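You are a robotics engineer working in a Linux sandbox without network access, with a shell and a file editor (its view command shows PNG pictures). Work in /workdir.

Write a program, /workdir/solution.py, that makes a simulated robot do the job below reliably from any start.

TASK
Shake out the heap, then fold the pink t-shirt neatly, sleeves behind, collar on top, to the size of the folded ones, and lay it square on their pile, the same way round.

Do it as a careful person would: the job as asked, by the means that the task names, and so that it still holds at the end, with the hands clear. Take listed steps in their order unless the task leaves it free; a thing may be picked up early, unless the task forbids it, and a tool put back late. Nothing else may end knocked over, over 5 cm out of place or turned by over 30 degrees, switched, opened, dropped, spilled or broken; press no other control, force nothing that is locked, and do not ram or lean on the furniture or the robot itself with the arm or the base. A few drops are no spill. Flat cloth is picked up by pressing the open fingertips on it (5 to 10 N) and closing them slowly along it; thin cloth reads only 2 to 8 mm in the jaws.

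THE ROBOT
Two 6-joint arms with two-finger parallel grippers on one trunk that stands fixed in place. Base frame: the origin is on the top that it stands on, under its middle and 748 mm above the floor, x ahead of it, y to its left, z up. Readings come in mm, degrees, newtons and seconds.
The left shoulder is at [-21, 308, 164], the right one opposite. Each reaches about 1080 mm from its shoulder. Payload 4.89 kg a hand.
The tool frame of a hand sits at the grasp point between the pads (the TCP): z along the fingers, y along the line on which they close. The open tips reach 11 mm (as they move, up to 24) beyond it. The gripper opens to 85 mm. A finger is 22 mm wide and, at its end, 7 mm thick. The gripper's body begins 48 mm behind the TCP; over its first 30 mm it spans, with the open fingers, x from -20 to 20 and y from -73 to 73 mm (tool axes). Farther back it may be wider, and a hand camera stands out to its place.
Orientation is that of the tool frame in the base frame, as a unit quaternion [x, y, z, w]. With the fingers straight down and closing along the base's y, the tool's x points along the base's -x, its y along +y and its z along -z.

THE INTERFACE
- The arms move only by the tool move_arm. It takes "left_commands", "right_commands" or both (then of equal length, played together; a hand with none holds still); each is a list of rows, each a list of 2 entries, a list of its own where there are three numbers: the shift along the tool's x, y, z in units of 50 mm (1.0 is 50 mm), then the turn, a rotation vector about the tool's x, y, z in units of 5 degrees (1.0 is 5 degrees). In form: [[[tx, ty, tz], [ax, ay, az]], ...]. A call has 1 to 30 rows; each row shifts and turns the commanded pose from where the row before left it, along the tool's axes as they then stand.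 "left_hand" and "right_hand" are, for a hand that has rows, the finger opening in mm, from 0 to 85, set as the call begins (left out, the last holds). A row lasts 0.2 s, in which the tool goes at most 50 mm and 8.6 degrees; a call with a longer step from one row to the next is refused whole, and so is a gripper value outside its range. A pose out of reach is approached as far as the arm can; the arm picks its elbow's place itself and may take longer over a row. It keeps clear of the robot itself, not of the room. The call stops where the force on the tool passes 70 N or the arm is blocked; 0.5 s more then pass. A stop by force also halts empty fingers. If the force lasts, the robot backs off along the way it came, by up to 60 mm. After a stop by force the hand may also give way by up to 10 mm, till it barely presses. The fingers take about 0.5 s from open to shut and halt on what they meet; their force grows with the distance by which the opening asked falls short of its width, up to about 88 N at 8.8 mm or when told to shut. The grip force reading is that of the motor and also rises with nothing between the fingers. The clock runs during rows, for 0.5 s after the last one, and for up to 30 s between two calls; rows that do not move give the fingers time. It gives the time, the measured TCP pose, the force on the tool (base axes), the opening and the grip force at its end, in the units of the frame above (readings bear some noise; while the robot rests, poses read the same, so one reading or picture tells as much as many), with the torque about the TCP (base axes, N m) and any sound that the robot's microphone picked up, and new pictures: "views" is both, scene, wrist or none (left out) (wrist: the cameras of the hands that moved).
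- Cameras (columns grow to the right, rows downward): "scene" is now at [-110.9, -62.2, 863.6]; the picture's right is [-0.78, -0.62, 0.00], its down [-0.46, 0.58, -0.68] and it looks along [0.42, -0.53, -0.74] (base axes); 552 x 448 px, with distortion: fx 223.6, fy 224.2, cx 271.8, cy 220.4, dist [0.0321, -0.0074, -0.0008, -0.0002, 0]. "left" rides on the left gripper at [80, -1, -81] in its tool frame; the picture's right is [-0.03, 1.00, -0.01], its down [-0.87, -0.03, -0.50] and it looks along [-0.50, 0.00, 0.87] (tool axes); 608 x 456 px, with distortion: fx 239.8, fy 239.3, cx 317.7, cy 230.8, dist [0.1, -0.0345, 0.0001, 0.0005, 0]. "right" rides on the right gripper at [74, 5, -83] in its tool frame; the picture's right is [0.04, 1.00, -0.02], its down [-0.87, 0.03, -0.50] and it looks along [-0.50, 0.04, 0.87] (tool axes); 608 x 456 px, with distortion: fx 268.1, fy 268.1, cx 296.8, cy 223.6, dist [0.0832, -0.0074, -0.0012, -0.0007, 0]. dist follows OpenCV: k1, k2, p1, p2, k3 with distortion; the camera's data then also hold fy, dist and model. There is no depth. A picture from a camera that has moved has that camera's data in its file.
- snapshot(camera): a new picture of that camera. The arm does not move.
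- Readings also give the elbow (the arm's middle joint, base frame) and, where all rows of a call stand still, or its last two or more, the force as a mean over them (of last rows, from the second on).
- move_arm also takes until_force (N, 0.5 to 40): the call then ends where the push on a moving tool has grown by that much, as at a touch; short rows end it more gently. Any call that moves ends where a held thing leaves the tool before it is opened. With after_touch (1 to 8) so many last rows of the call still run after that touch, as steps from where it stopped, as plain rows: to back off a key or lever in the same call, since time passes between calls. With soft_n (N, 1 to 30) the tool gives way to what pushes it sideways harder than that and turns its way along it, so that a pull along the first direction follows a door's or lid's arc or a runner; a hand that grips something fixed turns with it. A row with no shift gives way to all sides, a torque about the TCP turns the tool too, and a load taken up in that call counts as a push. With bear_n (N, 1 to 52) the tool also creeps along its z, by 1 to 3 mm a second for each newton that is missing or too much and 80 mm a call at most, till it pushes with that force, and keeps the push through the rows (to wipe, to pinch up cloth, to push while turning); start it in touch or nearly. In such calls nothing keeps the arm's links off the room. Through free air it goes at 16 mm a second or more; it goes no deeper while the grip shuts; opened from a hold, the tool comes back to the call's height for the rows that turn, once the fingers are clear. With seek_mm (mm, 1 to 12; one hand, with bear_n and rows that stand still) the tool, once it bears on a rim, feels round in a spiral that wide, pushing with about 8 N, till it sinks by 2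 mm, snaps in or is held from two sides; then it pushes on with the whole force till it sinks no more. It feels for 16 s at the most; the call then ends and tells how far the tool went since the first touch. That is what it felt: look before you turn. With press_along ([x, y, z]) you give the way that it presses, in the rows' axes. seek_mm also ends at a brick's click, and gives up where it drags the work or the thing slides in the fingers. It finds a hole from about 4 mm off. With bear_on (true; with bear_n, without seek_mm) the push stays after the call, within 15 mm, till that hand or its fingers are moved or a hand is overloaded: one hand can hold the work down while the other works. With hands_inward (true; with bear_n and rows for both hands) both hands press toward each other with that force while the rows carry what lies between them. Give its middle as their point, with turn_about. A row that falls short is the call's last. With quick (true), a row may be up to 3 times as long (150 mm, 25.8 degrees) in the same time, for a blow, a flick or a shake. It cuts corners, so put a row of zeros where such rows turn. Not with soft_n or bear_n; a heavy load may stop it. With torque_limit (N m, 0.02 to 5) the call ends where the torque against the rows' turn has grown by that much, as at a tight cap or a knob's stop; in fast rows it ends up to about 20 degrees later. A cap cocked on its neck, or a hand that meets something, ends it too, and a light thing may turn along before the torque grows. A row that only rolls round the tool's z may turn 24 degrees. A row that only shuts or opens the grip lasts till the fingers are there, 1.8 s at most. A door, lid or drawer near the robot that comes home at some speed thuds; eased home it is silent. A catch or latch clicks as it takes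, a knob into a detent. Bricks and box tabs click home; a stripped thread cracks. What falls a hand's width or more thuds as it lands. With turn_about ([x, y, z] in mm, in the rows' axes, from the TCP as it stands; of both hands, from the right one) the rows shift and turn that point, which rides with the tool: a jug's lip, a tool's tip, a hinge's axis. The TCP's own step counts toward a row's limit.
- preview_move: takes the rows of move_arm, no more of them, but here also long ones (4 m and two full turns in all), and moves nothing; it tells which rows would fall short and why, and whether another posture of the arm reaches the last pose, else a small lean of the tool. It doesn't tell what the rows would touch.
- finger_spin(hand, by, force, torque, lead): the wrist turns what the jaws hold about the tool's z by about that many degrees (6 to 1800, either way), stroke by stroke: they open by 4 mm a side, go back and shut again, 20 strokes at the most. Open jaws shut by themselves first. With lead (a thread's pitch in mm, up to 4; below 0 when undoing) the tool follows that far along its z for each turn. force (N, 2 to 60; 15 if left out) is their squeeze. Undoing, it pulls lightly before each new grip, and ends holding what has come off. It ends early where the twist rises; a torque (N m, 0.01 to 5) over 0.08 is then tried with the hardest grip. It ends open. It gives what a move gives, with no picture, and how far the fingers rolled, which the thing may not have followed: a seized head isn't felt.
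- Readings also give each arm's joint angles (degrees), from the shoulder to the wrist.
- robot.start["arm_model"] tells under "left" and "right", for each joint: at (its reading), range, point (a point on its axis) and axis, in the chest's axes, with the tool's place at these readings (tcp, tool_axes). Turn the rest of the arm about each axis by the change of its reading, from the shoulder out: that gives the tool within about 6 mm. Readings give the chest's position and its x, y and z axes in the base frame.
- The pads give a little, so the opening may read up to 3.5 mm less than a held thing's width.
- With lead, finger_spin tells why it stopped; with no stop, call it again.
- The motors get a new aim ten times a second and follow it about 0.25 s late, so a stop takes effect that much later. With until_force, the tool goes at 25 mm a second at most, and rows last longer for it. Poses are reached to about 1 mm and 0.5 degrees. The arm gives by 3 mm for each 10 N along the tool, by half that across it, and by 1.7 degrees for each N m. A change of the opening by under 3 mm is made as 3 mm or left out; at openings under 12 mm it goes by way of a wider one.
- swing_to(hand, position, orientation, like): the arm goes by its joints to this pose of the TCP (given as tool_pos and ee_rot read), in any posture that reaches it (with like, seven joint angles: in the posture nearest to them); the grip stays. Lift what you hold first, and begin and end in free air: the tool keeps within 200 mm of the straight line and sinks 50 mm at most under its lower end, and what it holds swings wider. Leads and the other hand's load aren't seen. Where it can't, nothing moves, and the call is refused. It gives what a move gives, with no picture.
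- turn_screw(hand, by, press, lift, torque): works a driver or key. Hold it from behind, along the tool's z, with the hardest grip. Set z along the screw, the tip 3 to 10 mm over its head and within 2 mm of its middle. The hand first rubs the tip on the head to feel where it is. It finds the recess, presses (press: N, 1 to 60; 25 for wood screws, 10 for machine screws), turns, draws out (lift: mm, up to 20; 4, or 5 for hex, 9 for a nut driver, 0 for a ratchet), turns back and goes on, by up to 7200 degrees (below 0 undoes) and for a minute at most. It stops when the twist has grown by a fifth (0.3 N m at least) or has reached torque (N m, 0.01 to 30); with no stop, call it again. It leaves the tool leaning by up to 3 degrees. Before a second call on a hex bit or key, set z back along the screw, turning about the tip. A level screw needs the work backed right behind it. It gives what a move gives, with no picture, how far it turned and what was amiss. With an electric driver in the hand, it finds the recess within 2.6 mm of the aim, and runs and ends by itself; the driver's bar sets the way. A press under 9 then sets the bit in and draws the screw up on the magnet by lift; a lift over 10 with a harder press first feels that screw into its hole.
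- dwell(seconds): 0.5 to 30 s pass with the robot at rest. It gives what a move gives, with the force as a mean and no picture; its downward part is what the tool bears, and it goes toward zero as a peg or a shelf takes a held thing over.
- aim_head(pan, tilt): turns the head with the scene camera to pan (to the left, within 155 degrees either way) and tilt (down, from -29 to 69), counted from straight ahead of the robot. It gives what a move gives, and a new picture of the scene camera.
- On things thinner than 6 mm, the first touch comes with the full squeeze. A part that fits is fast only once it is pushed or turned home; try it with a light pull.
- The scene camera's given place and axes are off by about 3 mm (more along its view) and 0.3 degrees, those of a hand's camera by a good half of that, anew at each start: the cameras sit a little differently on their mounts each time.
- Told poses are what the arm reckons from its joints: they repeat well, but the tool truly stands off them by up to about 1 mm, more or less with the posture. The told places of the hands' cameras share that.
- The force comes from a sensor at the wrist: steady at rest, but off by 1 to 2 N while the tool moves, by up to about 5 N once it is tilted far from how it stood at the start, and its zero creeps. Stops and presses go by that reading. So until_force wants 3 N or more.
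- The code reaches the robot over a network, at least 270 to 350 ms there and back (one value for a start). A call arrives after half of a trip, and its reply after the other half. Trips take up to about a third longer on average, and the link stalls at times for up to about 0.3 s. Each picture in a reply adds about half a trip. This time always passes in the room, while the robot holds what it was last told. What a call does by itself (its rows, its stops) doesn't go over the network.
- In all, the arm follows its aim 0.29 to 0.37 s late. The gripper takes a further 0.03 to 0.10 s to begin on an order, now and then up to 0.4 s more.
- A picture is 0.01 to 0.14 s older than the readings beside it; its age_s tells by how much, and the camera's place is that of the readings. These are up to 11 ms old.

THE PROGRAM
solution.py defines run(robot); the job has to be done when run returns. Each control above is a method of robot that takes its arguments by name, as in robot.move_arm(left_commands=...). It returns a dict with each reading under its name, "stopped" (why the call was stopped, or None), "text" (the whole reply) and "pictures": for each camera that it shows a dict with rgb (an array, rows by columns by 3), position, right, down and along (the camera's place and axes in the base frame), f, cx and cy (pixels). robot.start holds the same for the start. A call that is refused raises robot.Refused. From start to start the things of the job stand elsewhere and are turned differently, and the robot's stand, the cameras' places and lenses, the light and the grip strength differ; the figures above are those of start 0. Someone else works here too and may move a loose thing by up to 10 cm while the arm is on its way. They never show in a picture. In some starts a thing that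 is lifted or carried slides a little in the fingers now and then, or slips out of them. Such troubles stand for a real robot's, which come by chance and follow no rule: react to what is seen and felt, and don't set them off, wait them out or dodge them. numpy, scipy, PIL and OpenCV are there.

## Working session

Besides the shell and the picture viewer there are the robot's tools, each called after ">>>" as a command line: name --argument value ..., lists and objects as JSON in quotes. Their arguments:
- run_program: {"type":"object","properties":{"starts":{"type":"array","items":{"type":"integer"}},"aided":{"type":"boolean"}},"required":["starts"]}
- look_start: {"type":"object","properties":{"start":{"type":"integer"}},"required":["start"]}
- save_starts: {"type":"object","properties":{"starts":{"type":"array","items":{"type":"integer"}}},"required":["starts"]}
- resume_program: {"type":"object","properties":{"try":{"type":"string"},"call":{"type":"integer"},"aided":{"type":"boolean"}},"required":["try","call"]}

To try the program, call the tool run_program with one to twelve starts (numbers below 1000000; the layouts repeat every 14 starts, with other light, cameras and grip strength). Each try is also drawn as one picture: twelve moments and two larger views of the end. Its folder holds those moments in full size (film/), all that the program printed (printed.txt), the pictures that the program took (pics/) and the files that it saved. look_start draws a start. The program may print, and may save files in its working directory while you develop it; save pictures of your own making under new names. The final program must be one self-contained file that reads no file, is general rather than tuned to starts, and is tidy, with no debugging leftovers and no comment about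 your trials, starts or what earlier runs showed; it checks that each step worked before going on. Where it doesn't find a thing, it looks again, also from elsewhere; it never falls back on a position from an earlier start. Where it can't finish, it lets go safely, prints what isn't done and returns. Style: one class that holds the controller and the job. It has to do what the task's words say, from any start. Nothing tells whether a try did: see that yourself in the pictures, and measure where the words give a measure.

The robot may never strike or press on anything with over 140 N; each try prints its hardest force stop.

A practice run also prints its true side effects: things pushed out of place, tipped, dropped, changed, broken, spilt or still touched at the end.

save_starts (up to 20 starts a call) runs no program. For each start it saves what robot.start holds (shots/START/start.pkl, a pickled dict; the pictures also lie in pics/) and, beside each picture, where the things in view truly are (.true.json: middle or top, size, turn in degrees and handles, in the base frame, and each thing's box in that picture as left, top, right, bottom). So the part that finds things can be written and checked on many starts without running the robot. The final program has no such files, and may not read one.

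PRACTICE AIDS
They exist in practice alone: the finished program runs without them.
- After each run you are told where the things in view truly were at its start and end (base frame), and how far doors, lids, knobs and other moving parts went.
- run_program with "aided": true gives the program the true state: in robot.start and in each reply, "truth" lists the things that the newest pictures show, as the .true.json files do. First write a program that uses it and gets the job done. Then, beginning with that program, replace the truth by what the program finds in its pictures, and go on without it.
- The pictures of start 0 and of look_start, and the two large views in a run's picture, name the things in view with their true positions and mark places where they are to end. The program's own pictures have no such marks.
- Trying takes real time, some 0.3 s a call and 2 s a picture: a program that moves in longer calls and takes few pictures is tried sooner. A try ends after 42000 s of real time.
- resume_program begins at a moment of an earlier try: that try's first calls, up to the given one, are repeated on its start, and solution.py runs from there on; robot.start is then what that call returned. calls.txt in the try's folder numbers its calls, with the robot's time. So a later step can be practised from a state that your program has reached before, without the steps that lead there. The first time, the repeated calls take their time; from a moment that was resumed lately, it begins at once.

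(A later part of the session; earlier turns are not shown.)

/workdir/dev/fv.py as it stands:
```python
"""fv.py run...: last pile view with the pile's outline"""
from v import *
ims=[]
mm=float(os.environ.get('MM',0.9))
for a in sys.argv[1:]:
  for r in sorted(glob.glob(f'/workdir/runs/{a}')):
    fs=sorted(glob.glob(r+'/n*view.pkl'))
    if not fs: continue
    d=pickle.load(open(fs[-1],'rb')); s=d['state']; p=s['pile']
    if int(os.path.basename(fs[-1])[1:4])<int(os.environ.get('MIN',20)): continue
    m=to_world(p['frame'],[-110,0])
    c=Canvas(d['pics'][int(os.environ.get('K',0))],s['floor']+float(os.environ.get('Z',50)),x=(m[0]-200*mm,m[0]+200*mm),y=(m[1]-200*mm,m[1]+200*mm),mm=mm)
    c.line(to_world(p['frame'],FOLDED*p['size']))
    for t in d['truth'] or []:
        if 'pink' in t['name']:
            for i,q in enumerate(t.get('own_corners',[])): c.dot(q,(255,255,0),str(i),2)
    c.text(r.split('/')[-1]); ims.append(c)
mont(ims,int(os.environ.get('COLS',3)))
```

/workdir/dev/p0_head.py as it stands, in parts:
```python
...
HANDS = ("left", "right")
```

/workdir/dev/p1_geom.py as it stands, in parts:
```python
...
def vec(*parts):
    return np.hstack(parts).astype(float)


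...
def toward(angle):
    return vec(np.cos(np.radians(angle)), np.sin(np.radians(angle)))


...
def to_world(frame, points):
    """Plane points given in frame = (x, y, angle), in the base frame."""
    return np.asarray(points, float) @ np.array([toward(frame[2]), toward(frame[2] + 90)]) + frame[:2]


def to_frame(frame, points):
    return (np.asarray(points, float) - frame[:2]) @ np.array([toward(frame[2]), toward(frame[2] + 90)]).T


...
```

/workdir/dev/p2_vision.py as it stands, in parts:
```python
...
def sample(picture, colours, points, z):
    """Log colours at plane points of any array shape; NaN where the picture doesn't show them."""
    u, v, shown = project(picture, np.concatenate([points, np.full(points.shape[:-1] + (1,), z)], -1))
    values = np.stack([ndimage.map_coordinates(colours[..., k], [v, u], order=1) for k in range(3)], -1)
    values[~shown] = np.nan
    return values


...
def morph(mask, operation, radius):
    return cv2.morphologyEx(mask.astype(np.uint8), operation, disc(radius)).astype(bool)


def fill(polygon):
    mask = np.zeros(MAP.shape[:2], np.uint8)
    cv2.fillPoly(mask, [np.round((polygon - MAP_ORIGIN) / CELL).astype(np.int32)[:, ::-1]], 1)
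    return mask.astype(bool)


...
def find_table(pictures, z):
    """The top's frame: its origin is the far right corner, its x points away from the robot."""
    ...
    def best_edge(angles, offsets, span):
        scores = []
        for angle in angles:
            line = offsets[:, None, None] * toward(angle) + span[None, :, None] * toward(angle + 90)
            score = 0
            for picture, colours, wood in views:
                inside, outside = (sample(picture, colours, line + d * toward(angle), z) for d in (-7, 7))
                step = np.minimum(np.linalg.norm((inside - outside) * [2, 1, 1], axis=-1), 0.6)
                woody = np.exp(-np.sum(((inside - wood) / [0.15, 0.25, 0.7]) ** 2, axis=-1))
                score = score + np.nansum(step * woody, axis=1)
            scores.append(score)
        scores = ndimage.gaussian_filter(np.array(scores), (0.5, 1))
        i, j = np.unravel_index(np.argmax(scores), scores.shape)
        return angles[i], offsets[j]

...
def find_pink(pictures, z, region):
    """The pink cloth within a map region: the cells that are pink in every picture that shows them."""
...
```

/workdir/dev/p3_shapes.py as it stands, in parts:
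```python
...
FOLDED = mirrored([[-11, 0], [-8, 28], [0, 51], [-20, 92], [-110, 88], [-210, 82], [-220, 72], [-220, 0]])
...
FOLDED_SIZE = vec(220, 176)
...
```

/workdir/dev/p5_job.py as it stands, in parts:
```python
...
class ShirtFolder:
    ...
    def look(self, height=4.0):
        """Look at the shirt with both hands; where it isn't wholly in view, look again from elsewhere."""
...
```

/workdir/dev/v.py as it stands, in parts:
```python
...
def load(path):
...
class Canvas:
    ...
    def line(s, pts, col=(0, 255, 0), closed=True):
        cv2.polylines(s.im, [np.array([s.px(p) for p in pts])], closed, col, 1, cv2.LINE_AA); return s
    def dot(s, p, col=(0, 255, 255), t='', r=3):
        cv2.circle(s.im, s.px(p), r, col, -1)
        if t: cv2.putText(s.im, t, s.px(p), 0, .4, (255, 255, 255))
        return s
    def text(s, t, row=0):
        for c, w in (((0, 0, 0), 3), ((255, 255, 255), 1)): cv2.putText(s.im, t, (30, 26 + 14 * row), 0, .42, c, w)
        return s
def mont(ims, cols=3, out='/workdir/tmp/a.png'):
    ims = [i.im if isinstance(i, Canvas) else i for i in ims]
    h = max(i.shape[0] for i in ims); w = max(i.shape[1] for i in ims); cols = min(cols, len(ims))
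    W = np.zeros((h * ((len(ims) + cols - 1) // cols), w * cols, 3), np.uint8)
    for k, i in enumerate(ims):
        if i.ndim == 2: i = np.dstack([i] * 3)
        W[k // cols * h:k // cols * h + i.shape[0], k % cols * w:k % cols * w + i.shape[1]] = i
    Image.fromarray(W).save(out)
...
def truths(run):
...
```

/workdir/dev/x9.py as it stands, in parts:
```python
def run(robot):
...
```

>>> run_program --starts '[20,21,22,23,24,25,26,27,29,30,31,33]' --aided true

```text
start 20: the program ran to its end; ended at 276 s after 82 calls; force stops 0; side effects: none; picture: runs/016_start20/film.png
truly, at the start (base frame, mm): pink t-shirt middle [345.0, -441.0, 24.0], its own corners (two of the hem, then the upper outer ends) [[362.0, -518.0, -6.0], [343.0, -448.0, -6.0], [436.0, -377.0, -7.0], [278.0, -506.0, -7.0]], the middle of its top edge [355.0, -355.0, -3.0], 21% lying open; folded yellow t-shirt middle [197.0, 39.0, 22.0]; folded purple t-shirt middle [203.0, 33.0, 2.0]
truly, at the end (base frame, mm): pink t-shirt middle [177.0, 57.0, 49.0], its own corners (two of the hem, then the upper outer ends) [[273.0, 62.0, 40.0], [243.0, 51.0, 34.0], [200.0, 49.0, 56.0], [150.0, 28.0, 42.0]], the middle of its top edge [288.0, 49.0, 34.0], 25% lying open; folded yellow t-shirt middle [197.0, 39.0, 21.0]; folded purple t-shirt middle [203.0, 33.0, 2.0]

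start 21: the program ran to its end; ended at 244 s after 75 calls; force stops 0; side effects: none; picture: runs/016_start21/film.png
truly, at the start (base frame, mm): pink t-shirt middle [423.0, -299.0, 26.0], its own corners (two of the hem, then the upper outer ends) [[422.0, -379.0, -5.0], [419.0, -306.0, -5.0], [524.0, -256.0, -5.0], [343.0, -349.0, -5.0]], the middle of its top edge [450.0, -217.0, -1.0], 21% lying open
truly, at the end (base frame, mm): pink t-shirt middle [93.0, 213.0, 47.0], its own corners (two of the hem, then the upper outer ends) [[177.0, 248.0, 47.0], [170.0, 190.0, 48.0], [119.0, 256.0, 47.0], [84.0, 214.0, 39.0]], the middle of its top edge [191.0, 217.0, 42.0], 25% lying open; folded yellow t-shirt middle [101.0, 213.0, 22.0]; folded purple t-shirt middle [108.0, 207.0, 3.0]

start 22: the program ran to its end; ended at 139 s after 41 calls; force stops 0; side effects: none; picture: runs/016_start22/film.png
truly, at the start (base frame, mm): pink t-shirt middle [303.0, -522.0, 27.0], its own corners (two of the hem, then the upper outer ends) [[319.0, -599.0, -4.0], [301.0, -529.0, -4.0], [394.0, -459.0, -4.0], [235.0, -587.0, -4.0]], the middle of its top edge [314.0, -435.0, 0.0], 20% lying open
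truly, at the end (base frame, mm): pink t-shirt middle [303.0, 1.0, 11.0], its own corners (two of the hem, then the upper outer ends) [[184.0, 211.0, 28.0], [443.0, 186.0, 1.0], [473.0, -38.0, 0.0], [81.0, -121.0, 2.0]], the middle of its top edge [318.0, -116.0, 17.0], 76% lying open

start 23: the program ran to its end; ended at 357 s after 105 calls; force stops 0; side effects: none; picture: runs/016_start23/film.png
truly, at the start (base frame, mm): pink t-shirt middle [326.0, -348.0, 22.0], its own corners (two of the hem, then the upper outer ends) [[357.0, -421.0, -8.0], [325.0, -355.0, -8.0], [402.0, -268.0, -9.0], [272.0, -426.0, -9.0]], the middle of its top edge [318.0, -261.0, -5.0], 21% lying open
truly, at the end (base frame, mm): pink t-shirt middle [105.0, 214.0, 43.0], its own corners (two of the hem, then the upper outer ends) [[197.0, 234.0, 45.0], [201.0, 187.0, 39.0], [96.0, 165.0, 39.0], [100.0, 222.0, 37.0]], the middle of its top edge [207.0, 204.0, 45.0], 25% lying open; folded yellow t-shirt middle [114.0, 210.0, 18.0]; folded purple t-shirt middle [120.0, 205.0, -1.0]

start 24: the program ran to its end; ended at 333 s after 105 calls; force stops 0; side effects: none; picture: runs/016_start24/film.png
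truly, at the start (base frame, mm): pink t-shirt middle [310.0, -321.0, 30.0], its own corners (two of the hem, then the upper outer ends) [[309.0, -400.0, 0.0], [306.0, -328.0, 0.0], [413.0, -279.0, 0.0], [230.0, -370.0, 0.0]], the middle of its top edge [339.0, -239.0, 4.0], 20% lying open
truly, at the end (base frame, mm): pink t-shirt middle [98.0, 166.0, 52.0], its own corners (two of the hem, then the upper outer ends) [[187.0, 216.0, 50.0], [197.0, 157.0, 53.0], [122.0, 222.0, 52.0], [79.0, 170.0, 43.0]], the middle of its top edge [201.0, 171.0, 50.0], 26% lying open; folded yellow t-shirt middle [102.0, 169.0, 27.0]; folded purple t-shirt middle [109.0, 164.0, 8.0]
truly, parts that move: dressing up chest lid turns from 0 (shut) to 88 (open) degrees: 15.6 at the start, 15.6 to 15.6 on the way, 15.6 at the end

start 25: the program ran to its end; ended at 434 s after 125 calls; force stops 0; side effects: none; picture: runs/016_start25/film.png
truly, at the start (base frame, mm): pink t-shirt middle [305.0, -324.0, 28.0], its own corners (two of the hem, then the upper outer ends) [[330.0, -399.0, -2.0], [303.0, -331.0, -2.0], [387.0, -250.0, -2.0], [245.0, -397.0, -2.0]], the middle of its top edge [305.0, -237.0, 2.0], 21% lying open
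truly, at the end (base frame, mm): pink t-shirt middle [6.0, 178.0, 47.0], its own corners (two of the hem, then the upper outer ends) [[90.0, 214.0, 45.0], [79.0, 160.0, 52.0], [28.0, 142.0, 47.0], [2.0, 221.0, 50.0]], the middle of its top edge [105.0, 188.0, 43.0], 26% lying open; folded yellow t-shirt middle [11.0, 183.0, 25.0]; folded purple t-shirt middle [17.0, 178.0, 6.0]

start 26: the program ran to its end; ended at 267 s after 86 calls; force stops 0; side effects: none; picture: runs/016_start26/film.png
truly, at the start (base frame, mm): pink t-shirt middle [273.0, -410.0, 22.0], its own corners (two of the hem, then the upper outer ends) [[268.0, -489.0, -8.0], [269.0, -417.0, -8.0], [377.0, -373.0, -8.0], [190.0, -455.0, -8.0]], the middle of its top edge [306.0, -330.0, -4.0], 21% lying open
truly, at the end (base frame, mm): pink t-shirt middle [36.0, 183.0, 43.0], its own corners (two of the hem, then the upper outer ends) [[132.0, 189.0, 41.0], [106.0, 137.0, 38.0], [67.0, 221.0, 53.0], [48.0, 233.0, 38.0]], the middle of its top edge [128.0, 164.0, 33.0], 25% lying open; folded yellow t-shirt middle [44.0, 178.0, 19.0]; folded purple t-shirt middle [49.0, 172.0, 0.0]

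start 27: the program ran to its end; ended at 278 s after 81 calls; force stops 0; side effects: none; picture: runs/016_start27/film.png
truly, at the start (base frame, mm): pink t-shirt middle [283.0, -414.0, 28.0], its own corners (two of the hem, then the upper outer ends) [[312.0, -488.0, -2.0], [282.0, -421.0, -2.0], [361.0, -336.0, -2.0], [227.0, -490.0, -2.0]], the middle of its top edge [278.0, -327.0, 2.0], 21% lying open
truly, at the end (base frame, mm): pink t-shirt middle [187.0, 201.0, 49.0], its own corners (two of the hem, then the upper outer ends) [[253.0, 278.0, 47.0], [257.0, 227.0, 49.0], [179.0, 264.0, 52.0], [232.0, 161.0, 45.0]], the middle of its top edge [270.0, 262.0, 40.0], 26% lying open; folded yellow t-shirt middle [192.0, 204.0, 26.0]; folded purple t-shirt middle [200.0, 203.0, 6.0]

start 29: the program ran to its end; ended at 281 s after 82 calls; force stops 0; side effects: none; picture: runs/016_start29/film.png
truly, at the start (base frame, mm): pink t-shirt middle [371.0, -324.0, 28.0], its own corners (two of the hem, then the upper outer ends) [[369.0, -403.0, -2.0], [366.0, -330.0, -2.0], [473.0, -282.0, -3.0], [289.0, -372.0, -3.0]], the middle of its top edge [400.0, -242.0, 1.0], 21% lying open
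truly, at the end (base frame, mm): pink t-shirt middle [92.0, 220.0, 50.0], its own corners (two of the hem, then the upper outer ends) [[180.0, 255.0, 52.0], [178.0, 201.0, 50.0], [124.0, 274.0, 48.0], [75.0, 244.0, 50.0]], the middle of its top edge [191.0, 221.0, 44.0], 24% lying open; folded yellow t-shirt middle [96.0, 221.0, 25.0]; folded purple t-shirt middle [102.0, 216.0, 6.0]

start 30: the program ran to its end; ended at 271 s after 82 calls; force stops 0; side effects: none; picture: runs/016_start30/film.png
truly, at the start (base frame, mm): pink t-shirt middle [406.0, -269.0, 28.0], its own corners (two of the hem, then the upper outer ends) [[429.0, -345.0, -2.0], [404.0, -276.0, -2.0], [491.0, -198.0, -3.0], [344.0, -340.0, -3.0]], the middle of its top edge [409.0, -182.0, 1.0], 21% lying open
truly, at the end (base frame, mm): pink t-shirt middle [132.0, 199.0, 49.0], its own corners (two of the hem, then the upper outer ends) [[186.0, 283.0, 54.0], [212.0, 242.0, 52.0], [134.0, 188.0, 45.0], [96.0, 206.0, 44.0]], the middle of its top edge [208.0, 261.0, 52.0], 25% lying open; folded yellow t-shirt middle [135.0, 198.0, 25.0]; folded purple t-shirt middle [143.0, 198.0, 6.0]

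start 31: the program ran to its end; ended at 318 s after 100 calls; force stops 0; side effects: none; picture: runs/016_start31/film.png
truly, at the start (base frame, mm): pink t-shirt middle [396.0, -392.0, 25.0], its own corners (two of the hem, then the upper outer ends) [[393.0, -472.0, -5.0], [391.0, -399.0, -5.0], [498.0, -352.0, -6.0], [314.0, -440.0, -6.0]], the middle of its top edge [426.0, -311.0, -2.0], 20% lying open
truly, at the end (base frame, mm): pink t-shirt middle [179.0, 171.0, 45.0], its own corners (two of the hem, then the upper outer ends) [[267.0, 167.0, 41.0], [230.0, 104.0, 42.0], [185.0, 164.0, 42.0], [185.0, 219.0, 41.0]], the middle of its top edge [263.0, 123.0, 34.0], 25% lying open; folded yellow t-shirt middle [185.0, 161.0, 21.0]; folded purple t-shirt middle [186.0, 153.0, 2.0]

start 33: the program ran to its end; ended at 285 s after 89 calls; force stops 0; side effects: none; picture: runs/016_start33/film.png
truly, at the start (base frame, mm): pink t-shirt middle [375.0, -337.0, 30.0], its own corners (two of the hem, then the upper outer ends) [[378.0, -416.0, -1.0], [372.0, -344.0, -1.0], [475.0, -290.0, -1.0], [297.0, -390.0, -1.0]], the middle of its top edge [400.0, -254.0, 3.0], 21% lying open
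truly, at the end (base frame, mm): pink t-shirt middle [125.0, 184.0, 50.0], its own corners (two of the hem, then the upper outer ends) [[175.0, 264.0, 46.0], [196.0, 222.0, 50.0], [110.0, 236.0, 50.0], [132.0, 182.0, 42.0]], the middle of its top edge [193.0, 253.0, 41.0], 26% lying open; folded yellow t-shirt middle [127.0, 185.0, 26.0]; folded purple t-shirt middle [135.0, 185.0, 7.0]
```

```bash
cd /workdir/dev && python3 sm.py '016*' && COLS=4 python3 fv.py '016*'
```

```text
016_start20 S17.9 16:2.4 S2.7 24:2.0,2.0 F14 34:2.0,2.0 F-0 [MOVED {}] 46:2.4,2.4 54:2.4,2.7 strip420 61:4.8,4.1 packet217 73:5.3,4.1
016_start21 S18.9 17:3.5 S3.2 26:2.0,2.0 F5 37:2.0,2.5 46:2.0,2.8 strip417 54:4.8,3.5 packet215 66:6.8,6.5
016_start22 S12.7 plan461 15:3.2 S2.8 22:2.1,2.1 STOP stopped in row 5 (right hand): the force on the tool changed by as much as was asked; the comma <TEXT stopped in row 5 (right hand): the force on the tool changed by as much as was asked;> S3.0 33:1.5,2.5 S7.2 plan25198 <Mishap: the arms can't follow the path>
016_start23 S18.7 16:3.1 S2.7 24:2.4,2.0 F8 35:1.7,1.7 F11 46:2.0,2.0 F1 57:1.7,1.7 F10 68:1.7,2.7 76:2.0,2.4 strip422 84:3.1,3.7 packet205 96:7.1,6.8
016_start24 S19.8 15:3.6 S3.4 24:2.0,1.6 F22 36:1.6,2.3 F2 48:2.0,2.3 57:2.0,2.3 strip419 65:4.9,5.6 [patted {}] packet212 96:6.8,7.6
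016_start25 S16.8 16:3.6 S2.8 24:1.6,2.0 F20 35:2.0,2.0 F12 46:2.4,3.2 STOP stopped in row 7 (left hand): the force on the tool changed by as much as was asked; the comman <TEXT stopped in row 7 (left hand): the force on the tool changed by as much as was asked; > F21 56:2.0,1.6 F19 67:1.6,3.2 STOP stopped in row 7 (right hand): the force on the tool changed by as much as was asked; the comma <TEXT stopped in row 7 (right hand): the force on the tool changed by as much as was asked;> F15 78:1.6,2.0 F7 88:2.0,3.2 96:2.4,2.4 strip413 103:5.2,5.2 packet216 115:6.8,7.2 <TEXT right hand OOR: row 5 (row 5: the arm would meet the robot's body; short by 6.0 mm an>
016_start26 S18.1 18:2.8 S2.4 26:2.8,2.0 F11 37:2.0,1.5 F5 48:2.0,2.8 56:2.0,2.5 strip421 64:4.0,3.5 packet205 77:7.5,4.8
016_start27 S18.1 16:3.1 S3.0 24:2.3,2.0 F34 35:2.0,2.3 F-0 45:2.0,2.3 53:2.3,2.7 strip420 60:3.9,5.9 packet203 72:9.0,6.6
016_start29 S18.4 15:3.7 S3.4 23:2.4,2.0 F9 33:2.4,2.0 F4 43:2.4,2.4 51:2.4,2.4 strip422 59:4.8,4.1 packet209 plan470 73:7.1,6.5
016_start30 S17.9 16:3.3 S2.8 24:2.4,2.1 F14 35:2.1,2.7 F4 45:2.4,3.3 53:2.7,2.7 strip419 61:3.9,3.9 packet209 plan408 73:8.1,10.5
016_start31 S17.8 17:3.7 S2.4 25:2.3,2.1 F7 36:2.1,2.1 F-1 [MOVED {}] 48:2.3,2.8 56:2.3,3.2 strip420 64:3.9,3.7 [patted {}] packet212 91:6.9,6.0
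016_start33 S18.1 16:5.2 S3.1 25:2.3,2.0 F12 36:1.7,2.3 F-0 [MOVED {}] 49:2.3,2.9 58:2.3,2.9 strip421 66:3.2,3.5 packet210 80:8.4,6.7
```

View /workdir/tmp/a.png

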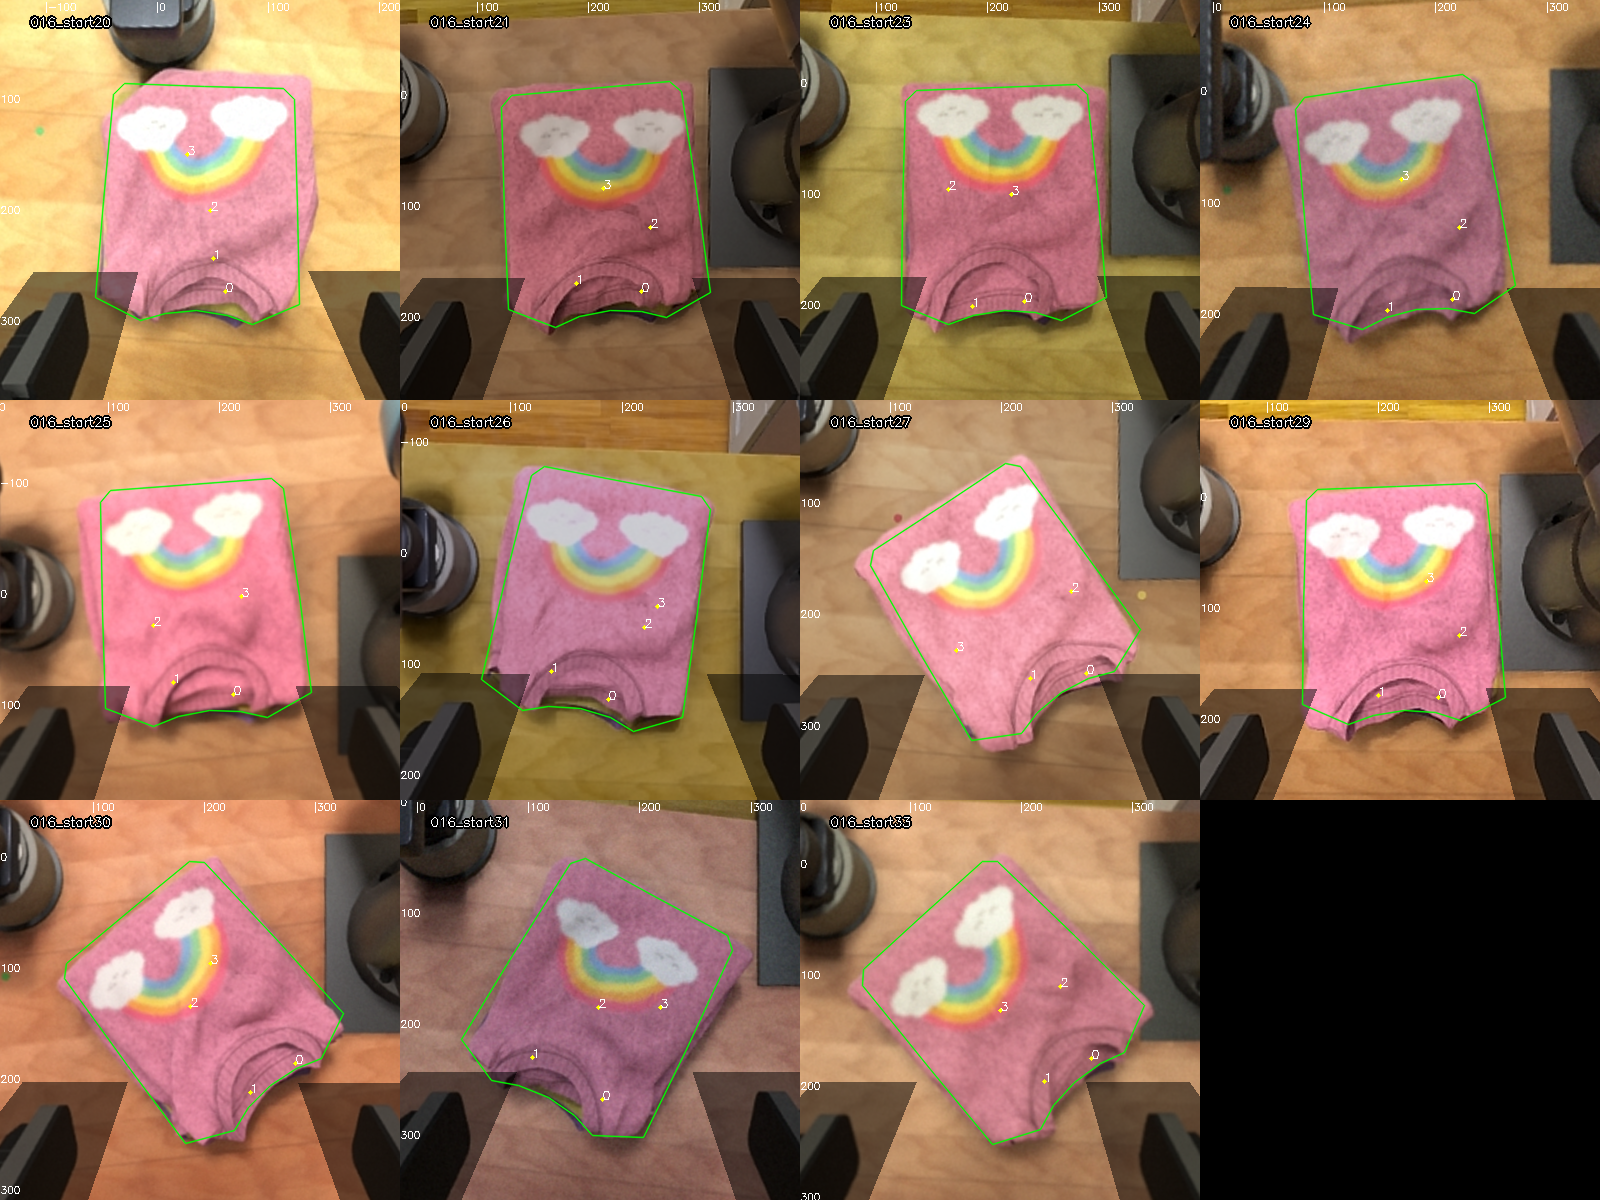

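```bash
cd /workdir/dev && mkdir -p old/r016 && cp p[0-9]_*.py devbase.py old/r016/ && cat > lk.py <<'E'
"""lk.py run[:first-last]...: the looks of runs with the next pinch"""
from v import *
import re
ims=[]; mm=float(os.environ.get('MM',2.6))
for a in sys.argv[1:]:
  a,_,rng=a.partition(':'); lo,hi=map(int,(rng or '0-999').split('-'))
  for r in sorted(glob.glob(f'/workdir/runs/{a}')):
    hov={int(os.path.basename(f)[1:4]):f for f in glob.glob(r+'/n*hover.pkl')}
    for f in sorted(glob.glob(r+'/n*look.pkl')):
        n=int(os.path.basename(f)[1:4])
        if not lo<=n<=hi: continue
        d=pickle.load(open(f,'rb')); s=d['state']; cl=d['kw']['cloth']
        m=(cl['outline'].max(0)+cl['outline'].min(0))/2 if cl else vec(400,0); w=130*mm
        c=Canvas(d['pics'],s['floor']+4,x=(m[0]-w,m[0]+w),y=(m[1]-w,m[1]+w),mm=mm,grid=200)
        if cl and not os.environ.get('NOLINE'): c.line(cl['outline'])
        for t in d['truth'] or []:
            if 'pink' in t['name']:
                for i,q in enumerate(t.get('own_corners',[])): c.dot(q,(255,255,0),str(i),2)
        for k in (n+1,n+2):
            if k in hov:
                for p in pickle.load(open(hov[k],'rb'))['kw']['paths'].values(): c.line(to_world(vec(p[1][:2],p[1][3]),[[0,-20],[0,20]]),(0,255,255))
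        c.text(r.split('_start')[-1]+f':{n}'); ims.append(c)
mont(ims,int(os.environ.get('COLS',6)))
E
python3 lk.py 016_start22 016_start25:25-85 016_start23:25-66 016_start27:25-42 016_start24:25-44; grep -h "NOTE.* side" ../runs/016*/log.txt | cut -c1-130 | awk 'NR%2==0' ; for k in 24 31; do awk '/^NOTE .* (look|patted|packet)/{s=s " " $3 ":" top} /^      T c/{top=$NF} END{print s, "end:" top}' ../runs/016_start$k/log.txt; done
```

```text
NOTE 57 side {'line': 61.94, 'edge': [55, 58, 60, 62, 59, 60, 58], 'width': [170, 174, 176, 180, 178, 181, 177]}
NOTE 49 side {'line': 62.27, 'edge': [62, 60, 60, 60, 60, 57, 54], 'width': [167, 167, 168, 170, 170, 169, 166]}
NOTE 79 side {'line': 66.93, 'edge': [66, 65, 63, 62, 58, 57, 55], 'width': [175, 173, 174, 176, 175, 174, 174]}
NOTE 60 side {'line': 65.91, 'edge': [66, 68, 64, 65, 63, 61, 59], 'width': [178, 179, 175, 176, 175, 174, 169]}
NOTE 99 side {'line': 68.2, 'edge': [71, 70, 68, 66, 63, 60, 59], 'width': [178, 182, 183, 184, 181, 181, 184]}
NOTE 59 side {'line': 64.6, 'edge': [69, 70, 69, 67, 63, 61, 58], 'width': [173, 178, 179, 177, 174, 172, 168]}
NOTE 56 side {'line': 61.66, 'edge': [63, 65, 63, 61, 58, 56, 53], 'width': [170, 175, 176, 178, 176, 175, 169]}
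NOTE 54 side {'line': 63.02, 'edge': [66, 65, 64, 61, 60, 63, 56], 'width': [173, 174, 174, 173, 173, 175, 166]}
NOTE 56 side {'line': 60.0, 'edge': [60, 62, 61, 61, 60, 62, 62], 'width': [175, 177, 179, 175, 173, 175, 171]}
NOTE 59 side {'line': 68.07, 'edge': [68, 71, 73, 68, 66, 65, 66], 'width': [179, 184, 185, 185, 184, 182, 182]}
NOTE 61 side {'line': 64.21, 'edge': [63, 64, 63, 62, 61, 63, 64], 'width': [175, 179, 181, 180, 183, 185, 184]}
 look:110.0 look:65.0 look:32.0 look:28.0 look:29.0 look:37.0 look:46.0 look:46.0 patted:46.0 look:46.0 packet:46.0 end:81.0
 look:104.0 look:44.0 look:37.0 look:16.0 look:16.0 look:21.0 look:20.0 look:31.0 look:31.0 patted:31.0 look:31.0 packet:31.0 end:70.0
```

View /workdir/tmp/a.png

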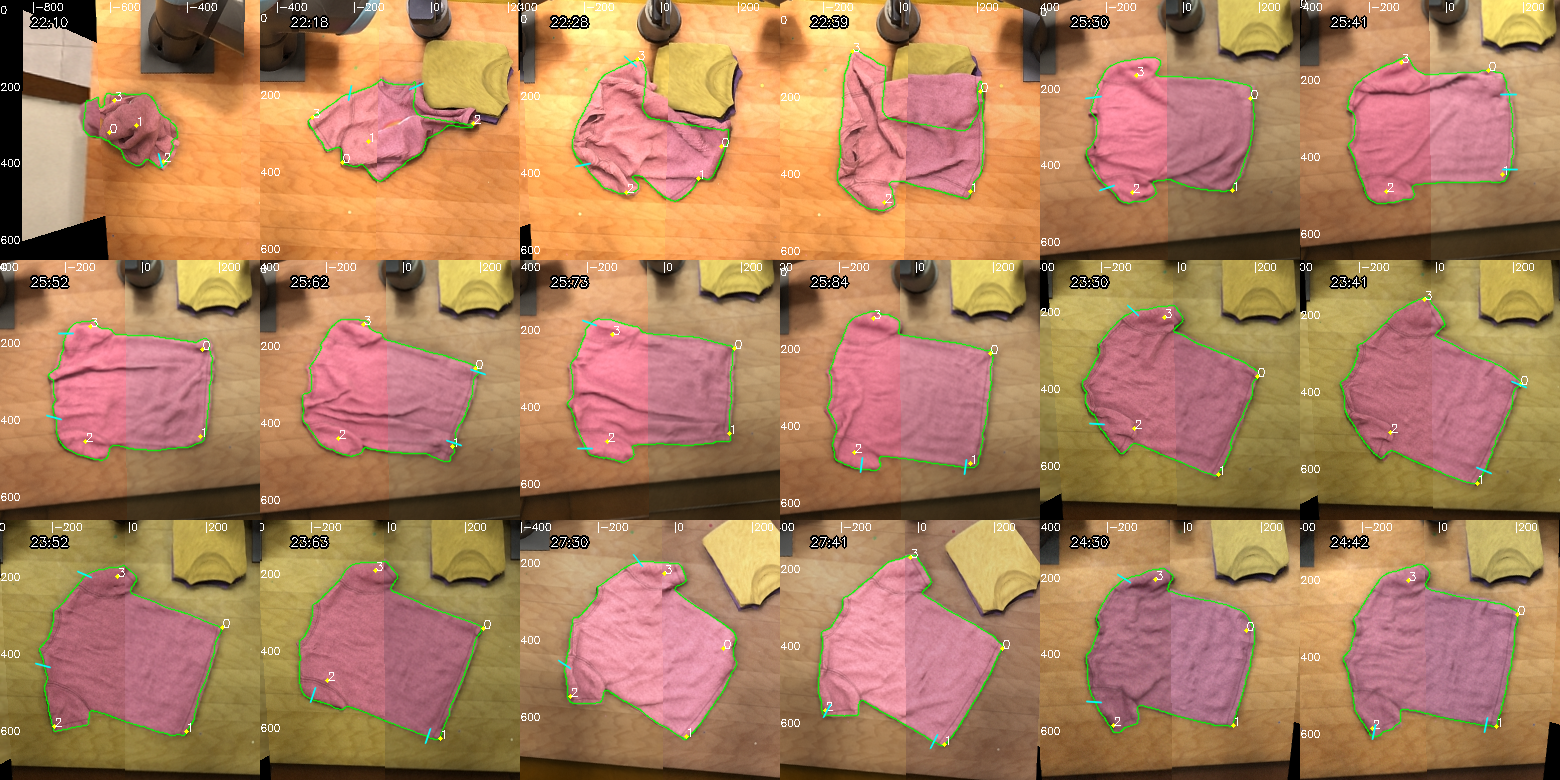

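```bash
cd /workdir/dev && python3 - <<'E'
from v import *
import re,collections
R=collections.defaultdict(list)
for r in sorted(glob.glob('/workdir/runs/01[346]*')):
    k=int(r.split('start')[-1]); d=pickle.load(open(sorted(glob.glob(r+'/n*look.pkl'))[0],'rb'))
    t=d['state']['table']; R[k%14].append(f"{k}: far {t[:2]@toward(t[2]):.0f} right {t[:2]@toward(t[2]-90):.0f} a {t[2]:.0f}")
for k in sorted(R): print(k,' | '.join(R[k]))
ims=[]
for r in ('016_start22','014_start8'):
    print(sorted(os.listdir(f'/workdir/runs/{r}/pics'))[6:14:2])
    for h in HANDS: ims.append(load(sorted(glob.glob(f'/workdir/runs/{r}/pics/00[123]_{h}.png'))[0])['rgb'])
mont(ims,2)
E
```

```text
0 0: far 696 right 552 a -7 | 0: far 696 right 552 a -7
1 1: far 692 right 476 a -1 | 1: far 692 right 476 a -1 | 29: far 688 right 484 a 0
2 2: far 704 right 480 a 7 | 2: far 704 right 480 a 7 | 30: far 712 right 464 a 5
3 3: far 748 right 492 a -8 | 3: far 748 right 492 a -8 | 31: far 740 right 496 a -8
4 4: far 676 right 472 a -2 | 4: far 676 right 472 a -2
5 5: far 700 right 484 a -4 | 5: far 696 right 492 a -3 | 33: far 700 right 492 a -3
6 6: far 736 right 572 a -4 | 6: far 736 right 576 a -4 | 20: far 732 right 572 a -4
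7 7: far 696 right 480 a 2 | 7: far 696 right 480 a 2 | 21: far 700 right 484 a 2
8 8: far 748 right 628 a -4 | 8: far 744 right 632 a -4 | 22: far 492 right 624 a -7
9 9: far 696 right 484 a -2 | 9: far 696 right 484 a -2 | 23: far 696 right 476 a -2
10 10: far 688 right 476 a 3 | 10: far 688 right 476 a 3 | 24: far 688 right 480 a 4
11 11: far 592 right 508 a 6 | 11: far 592 right 508 a 6 | 25: far 588 right 512 a 6
12 26: far 668 right 512 a -2
13 27: far 728 right 552 a -5
['001_left.json', '001_right.json', '010_right.json', '012_right.json']
['001_scene.json', '002_left.json', '002_right.json', '011_right.json']
```

View /workdir/tmp/a.png

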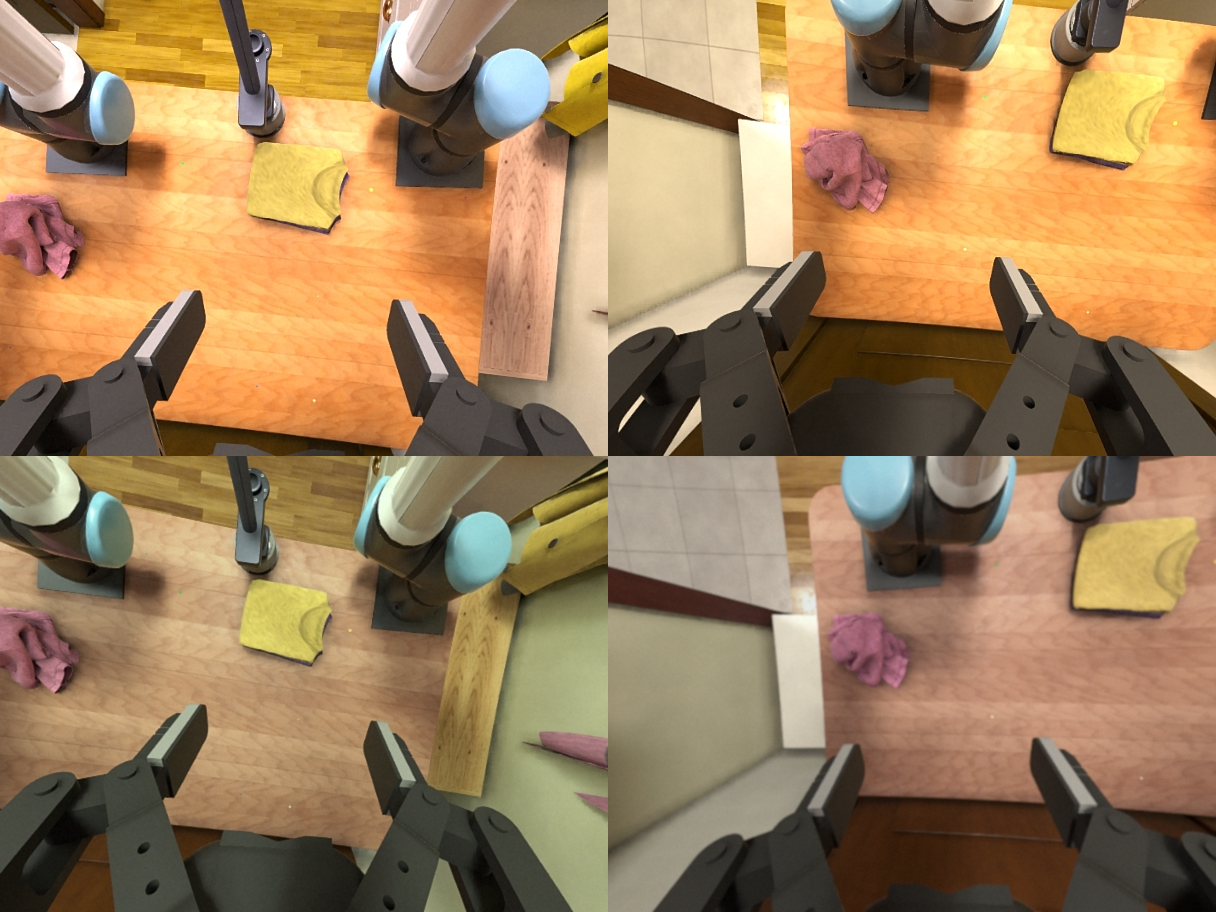

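```bash
cd /workdir/dev && cat > tb.py <<'E'
"""tb.py globs: table edge scores"""
from v import *
src=open('p2_vision.py').read().replace("        return angles[i], offsets[j]","        s=scores.max(0); M.append(s[abs(offsets-offsets[j])>30].max()/s[j])\n        return angles[i], offsets[j]")
exec(src)
seen=set(); out={}
for a in sys.argv[1:]:
  for r in sorted(glob.glob(f'/workdir/runs/{a}')):
    k=int(r.split('start')[-1])
    if k in seen: continue
    seen.add(k); M=[]
    t=find_table([load(sorted(glob.glob(f'{r}/pics/00[123]_{h}.png'))[0]) for h in HANDS],-4)
    out.setdefault(k%14,[]).append(f"{k}: {t[:2]@toward(t[2]):.0f} {t[:2]@toward(t[2]-90):.0f} {t[2]:.0f} ({M[0]:.2f} {M[1]:.2f})")
for k in sorted(out): print(' | '.join(out[k]))
E
python3 tb.py '016*' '014*'; python3 - <<'E'
f='/workdir/dev/p2_vision.py'; s=open(f).read()
s=s.replace("step = np.minimum(np.linalg.norm((inside - outside) * [2, 1, 1], axis=-1), 0.6)","step = np.clip(np.linalg.norm((inside - outside) * [2, 1, 1], axis=-1) - 0.2, 0, 0.5)")
s=s.replace("[0.15, 0.25, 0.7]) ** 2","[0.2, 0.35, 0.8]) ** 2")
open(f,'w').write(s)
E
echo; python3 tb.py '016*' '014*' '008*' '009*'
```

```text
0: 696 544 -8 (0.75 0.13)
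29: 692 476 -1 (0.73 0.17) | 1: 696 472 -2 (0.81 0.10)
30: 572 476 7 (1.00 0.11) | 2: 708 480 7 (0.62 0.12)
31: 740 496 -8 (0.56 0.09) | 3: 744 496 -7 (0.83 0.10)
4: 684 468 -2 (0.80 0.08)
33: 704 492 -3 (0.63 0.27) | 5: 704 488 -4 (0.63 0.15)
20: 732 568 -4 (0.66 0.21) | 6: 736 572 -4 (0.90 0.30)
21: 700 484 2 (0.63 0.11) | 7: 696 480 2 (0.86 0.10)
22: 488 628 -6 (0.90 0.34) | 8: 744 632 -4 (0.52 0.48)
23: 688 480 -2 (0.65 0.11) | 9: 692 484 -2 (0.65 0.11)
24: 692 484 4 (0.59 0.09) | 10: 688 480 4 (0.70 0.09)
25: 588 512 6 (0.32 0.08) | 11: 592 512 6 (0.36 0.10)
26: 664 508 -2 (0.82 0.19)
27: 732 556 -5 (0.54 0.20)

0: 692 556 -6 (0.39 0.07)
29: 692 484 0 (0.50 0.07) | 1: 696 480 -1 (0.54 0.03) | 15: 684 488 0 (0.49 0.12)
30: 716 468 5 (0.72 0.03) | 2: 708 480 7 (0.48 0.14)
31: 740 500 -7 (0.40 0.11) | 3: 744 500 -7 (0.39 0.02)
4: 684 468 -2 (0.52 0.02)
33: 704 492 -3 (0.43 0.33) | 5: 704 488 -4 (0.49 0.45)
20: 732 568 -4 (0.40 0.15) | 6: 736 572 -4 (0.37 0.50)
21: 700 484 2 (0.39 0.13) | 7: 696 480 2 (0.45 0.02)
22: 740 644 -3 (0.42 0.24) | 8: 744 632 -4 (0.38 0.27)
23: 692 480 -2 (0.45 0.12) | 9: 692 484 -2 (0.46 0.15)
24: 692 484 4 (0.38 0.03) | 10: 688 484 4 (0.48 0.01)
25: 588 512 6 (0.21 0.17) | 11: 592 512 6 (0.23 0.06)
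26: 664 512 -2 (0.41 0.14) | 12: 664 512 -2 (0.38 0.33)
27: 732 556 -5 (0.38 0.44) | 13: 732 560 -5 (0.37 0.10)
```

```bash
cd /workdir/dev && python3 - <<'E'
f='/workdir/dev/p2_vision.py'; s=open(f).read()
s=s.replace("inside, outside = (sample(picture, colours, line + d * toward(angle), z) for d in (-7, 7))","inside, *beyond = (sample(picture, colours, line + d * toward(angle), z) for d in (-7, 7, 24))")
s=s.replace("np.linalg.norm((inside - outside) * [2, 1, 1], axis=-1) - 0.2, 0, 0.5)","np.linalg.norm((inside - beyond) * [2, 1, 1], axis=-1).min(axis=0) - 0.2, 0, 0.5)")
open(f,'w').write(s)
E
python3 tb.py '016*' '014*' '008*' '009*'; grep -A12 -E "^\[(3[5-9]|4[6-9]) t" ../runs/016_start25/log.txt | grep -vE "T c|TEXT|^--" | cut -c1-110 | sed 's/ j .*//' | head -44
```

```text
0: 692 556 -6 (0.37 0.07)
29: 692 476 -1 (0.52 0.05) | 1: 696 480 -1 (0.54 0.03) | 15: 688 484 -1 (0.50 0.09)
30: 716 464 5 (0.72 0.03) | 2: 708 480 7 (0.53 0.11)
31: 740 500 -7 (0.40 0.08) | 3: 744 500 -7 (0.39 0.01)
4: 684 468 -2 (0.52 0.02)
33: 704 492 -3 (0.43 0.20) | 5: 704 488 -4 (0.49 0.47)
20: 732 572 -4 (0.40 0.12) | 6: 736 572 -4 (0.37 0.36)
21: 700 484 2 (0.43 0.08) | 7: 696 480 2 (0.49 0.02)
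22: 740 644 -3 (0.42 0.23) | 8: 744 632 -4 (0.38 0.25)
23: 692 476 -2 (0.50 0.09) | 9: 692 484 -2 (0.47 0.11)
24: 692 484 4 (0.41 0.02) | 10: 688 484 4 (0.51 0.01)
25: 588 512 6 (0.20 0.13) | 11: 592 512 6 (0.23 0.05)
26: 664 512 -2 (0.48 0.19) | 12: 664 512 -2 (0.41 0.30)
27: 732 556 -5 (0.38 0.30) | 13: 732 560 -5 (0.36 0.09)
[35 t=113.8 real=1087] rows=1 {'left_hand': 0, 'right_hand': 0, 'bear_n': 7.0} 
     left [456, -195, 1, 19, 1, -2] F [0.9, 0.8, 7.1] gap 2.0 44.2
     right [221, -230, 1, 7, 10, -2] F [0.3, 1.0, 2.9] gap 2.0 44.6
[36 t=117.6 real=1170] rows=13 {'views': 'wrist'} 
     left [436, 11, 456, -6, 0, 0] F [0.2, 0.0, -0.5] gap 2.0 45.1
     right [217, -14, 486, -6, 0, 0] F [0.4, 0.0, -0.8] gap 2.0 44.5
[37 t=119.5 real=1205] rows=2 {'until_force': 5, 'views': 'wrist'} 
     left [443, 11, 459, -6, 0, 0] F [-0.2, -0.3, -0.8] gap 2.0 44.8
     right [208, -16, 489, -6, 0, 0] F [0.8, 0.5, -0.3] gap 2.0 45.3
[38 t=122.5 real=1254] rows=8 {'quick': True} 
     left [444, 12, 460, -6, 0, 0] F [-0.1, -0.4, -0.7] gap 2.0 44.6
     right [208, -16, 490, -6, 0, 0] F [0.5, 0.3, -0.6] gap 2.0 45.1
[39 t=129.0 real=1417] rows=27 {'views': 'wrist'} 
     left [474, -203, 13, -6, 0, 0] F [-0.1, 0.3, -0.4] gap 2.0 44.8
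     right [238, -230, 14, -6, -4, 9] F [0.7, 0.8, -0.4] gap 2.0 45.1
[40 t=132.2 real=1464] rows=8 {'left_hand': 30.0, 'right_hand': 30.0} 
     left [467, -248, 129, -6, 0, 0] F [-0.1, -0.1, -0.1] gap 30.0 0.0
     right [232, -275, 129, -6, -4, 9] F [0.1, 0.9, -1.3] gap 30.0 0.1
[41 t=136.7 real=1469] rows=15 {'left_hand': 85.0, 'right_hand': 85.0, 'views': 'wrist'} 
     left [350, 113, 431, -90, 0, 0] F [0.0, -0.5, -0.4] gap 84.8 0.1
     right [350, -185, 429, 90, 0, 0] F [0.9, 0.6, -0.9] gap 85.2 0.1
NOTE 41 look {'cloth': {'middle': [328, -41], 'area': 124392.0, 'print': 0.0, 'whole': True}}
[46 t=152.9 real=1598] rows=1 {'left_hand': 0, 'right_hand': 0, 'bear_n': 7.0} 
     left [236, 164, 0, 1, 0, 2] F [-0.3, 1.0, 0.9] gap 2.4 44.6
     right [432, 167, 1, 1, -1, 3] F [-0.4, 0.1, 9.1] gap 3.2 44.7
[47 t=156.8 real=1666] rows=13 {'views': 'wrist'} 
     left [228, -32, 487, -6, 0, 0] F [0.0, 0.0, -0.7] gap 2.4 44.7
     right [418, -54, 485, -6, 1, 0] F [-0.8, 0.6, -0.3] gap 3.2 44.3
[48 t=159.5 real=1699] rows=7 {'until_force': 5, 'views': 'wrist'} STOP stopped in row 7 (left hand): the forc
     left [208, -31, 490, -6, 0, 0] F [4.4, -0.5, -0.4] gap 2.4 44.5
     right [437, -54, 488, -6, 0, 0] F [-4.2, 0.2, -0.3] gap 3.2 45.2
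[49 t=162.5 real=1725] rows=8 {'quick': True} 
     left [210, -30, 490, -6, 0, 0] F [3.0, -0.2, -0.5] gap 2.4 44.7
     right [434, -54, 489, -6, 0, 0] F [-2.7, 0.4, -0.9] gap 3.2 45.6
[50 t=168.7 real=1788] rows=26 {'views': 'wrist'} 
     left [235, 176, 14, -6, 0, 0] F [2.2, -0.1, 0.2] gap 2.4 45.0
     right [456, 156, 14, -6, 0, 0] F [-2.6, -0.4, -0.5] gap 3.2 44.9
[51 t=172.1 real=1807] rows=8 {'left_hand': 30.0, 'right_hand': 30.0} 
     left [237, 224, 128, -6, 0, 0] F [-0.2, -0.1, -0.2] gap 30.4 0.1
     right [462, 200, 130, -6, 0, 0] F [-0.1, -0.1, -0.3] gap 30.0 0.0
[52 t=176.6 real=1811] rows=15 {'left_hand': 85.0, 'right_hand': 85.0, 'views': 'wrist'} 
```

```bash
cd /workdir/dev && cat > fin.py <<'E'
"""fin.py glob: packet before the carry and the end state in the pile's frame"""
from v import *
import re
for r in sorted(glob.glob(f'/workdir/runs/{sys.argv[1]}')):
    L=open(r+'/log.txt').read(); name=r.split('/')[-1]
    p=re.findall(r"NOTE (\d+) packet (.*)",L); s=re.findall(r"NOTE (\d+) strip (.*)",L)
    if not p: continue
    b=int(p[-1][0]); q=eval(p[-1][1]); f=np.array(q['frame'],float); T=truths(name); a=int(s[-1][0]); fs=np.array(eval(s[-1][1])['frame'],float)
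    PP=re.search(r"LAYOUT \d+ (.*)",L); PP=eval(PP.group(1)) if PP else {}
    d=pickle.load(open(sorted(glob.glob(r+'/n*view.pkl'))[-1],'rb')); st=d['state']; pl=st['pile']
    c=find_pink(d['pics'],pl['z']+float(os.environ.get('DZ',22)),morph(fill(to_world(pl['frame'],FOLDED)),cv2.MORPH_DILATE,120))
    lo=to_frame(pl['frame'],c['outline']); I=lambda v:np.round(v).astype(int).tolist()
    t=[t for t in d['truth'] or [] if 'pink' in t['name']]
    out=[name[-3:],[PP.get(k) for k in ('hbite','cjaw','carry','clayers','over','tilt')],'L',round(q['length'])]
    if t:
        t=t[0]; out+=['striphem',I(to_frame(fs,T[a][1][:2,:2])[:,0]),'hem',I(to_frame(f,T[b][1][:2,:2])[:,0]-q['length']),'neck',I(to_frame(f,T[b][2][:2])-[q['length'],0]),'| END hem',I(to_frame(pl['frame'],np.array(t['own_corners'])[:2,:2])[:,0]),'neck',I(to_frame(pl['frame'],t['neck'][:2])),'top',round(t['top_z']-st['floor'])]
    print(*out,'x',I([lo[:,0].min(),lo[:,0].max()]),'y',I([lo[:,1].min(),lo[:,1].max()]),'pile',I(pl['size']*FOLDED_SIZE))
E
python3 fin.py '016*'; MM=0.75 COLS=4 python3 pz.py 016_start20:73 016_start26:77 016_start31:91 016_start25:115 016_start21:66 016_start27:72 016_start30:73 016_start33:80
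```

```text
t20 [36, 56, 50, 16, 15, 25] L 217 striphem [-1, 14] hem [-19, -34] neck [-11, 9] | END hem [-29, -58] neck [-13, 12] top 82 x [-228, -2] y [-89, 103] pile [213, 175]
t21 [36, 56, 50, 12, 5, 10] L 215 striphem [7, 14] hem [-25, -32] neck [-15, 2] | END hem [-25, -37] neck [-14, -3] top 73 x [-219, -1] y [-105, 92] pile [211, 174]
t23 [42, 64, 58, 18, 5, 10] L 205 striphem [1, 2] hem [-8, -10] neck [-1, -3] | END hem [-18, -16] neck [-9, -12] top 75 x [-217, -2] y [-92, 98] pile [212, 176]
t24 [36, 56, 50, 12, -5, 25] L 212 striphem [1, 7] hem [-8, -15] neck [-7, -7] | END hem [-15, -13] neck [-7, -13] top 80 x [-214, 5] y [-102, 89] pile [214, 176]
t25 [36, 56, 50, 16, 5, 10] L 216 striphem [-1, 16] hem [-18, -39] neck [-7, 5] | END hem [-23, -38] neck [-10, -4] top 70 x [-218, 0] y [-107, 90] pile [215, 178]
t26 [42, 56, 50, 12, 5, 25] L 205 striphem [2, 7] hem [-13, -20] neck [-7, 0] | END hem [-23, -39] neck [-23, -1] top 77 x [-220, -3] y [-97, 91] pile [219, 176]
t27 [36, 56, 50, 20, -5, 25] L 203 striphem [0, 19] hem [-8, -25] neck [-1, 11] | END hem [-12, -37] neck [-7, 6] top 81 x [-215, 9] y [-92, 91] pile [210, 173]
t29 [36, 56, 50, 12, 5, 25] L 209 striphem [5, 12] hem [-14, -23] neck [-7, 4] | END hem [-21, -25] neck [-12, -3] top 75 x [-215, 10] y [-101, 87] pile [213, 174]
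t30 [36, 56, 50, 16, 5, 25] L 209 striphem [-1, 10] hem [-7, -18] neck [-14, 4] | END hem [-11, -17] neck [-8, -1] top 81 x [-209, 7] y [-92, 92] pile [213, 176]
t31 [36, 56, 50, 16, 5, 25] L 212 striphem [-4, 15] hem [-15, -29] neck [-16, 2] | END hem [-33, -35] neck [-15, 3] top 74 x [-220, 7] y [-95, 103] pile [216, 178]
t33 [36, 64, 58, 15, 5, 25] L 210 striphem [4, 16] hem [-14, -30] neck [-9, 10] | END hem [-16, -29] neck [-11, 5] top 79 x [-212, 6] y [-94, 97] pile [214, 177]
```

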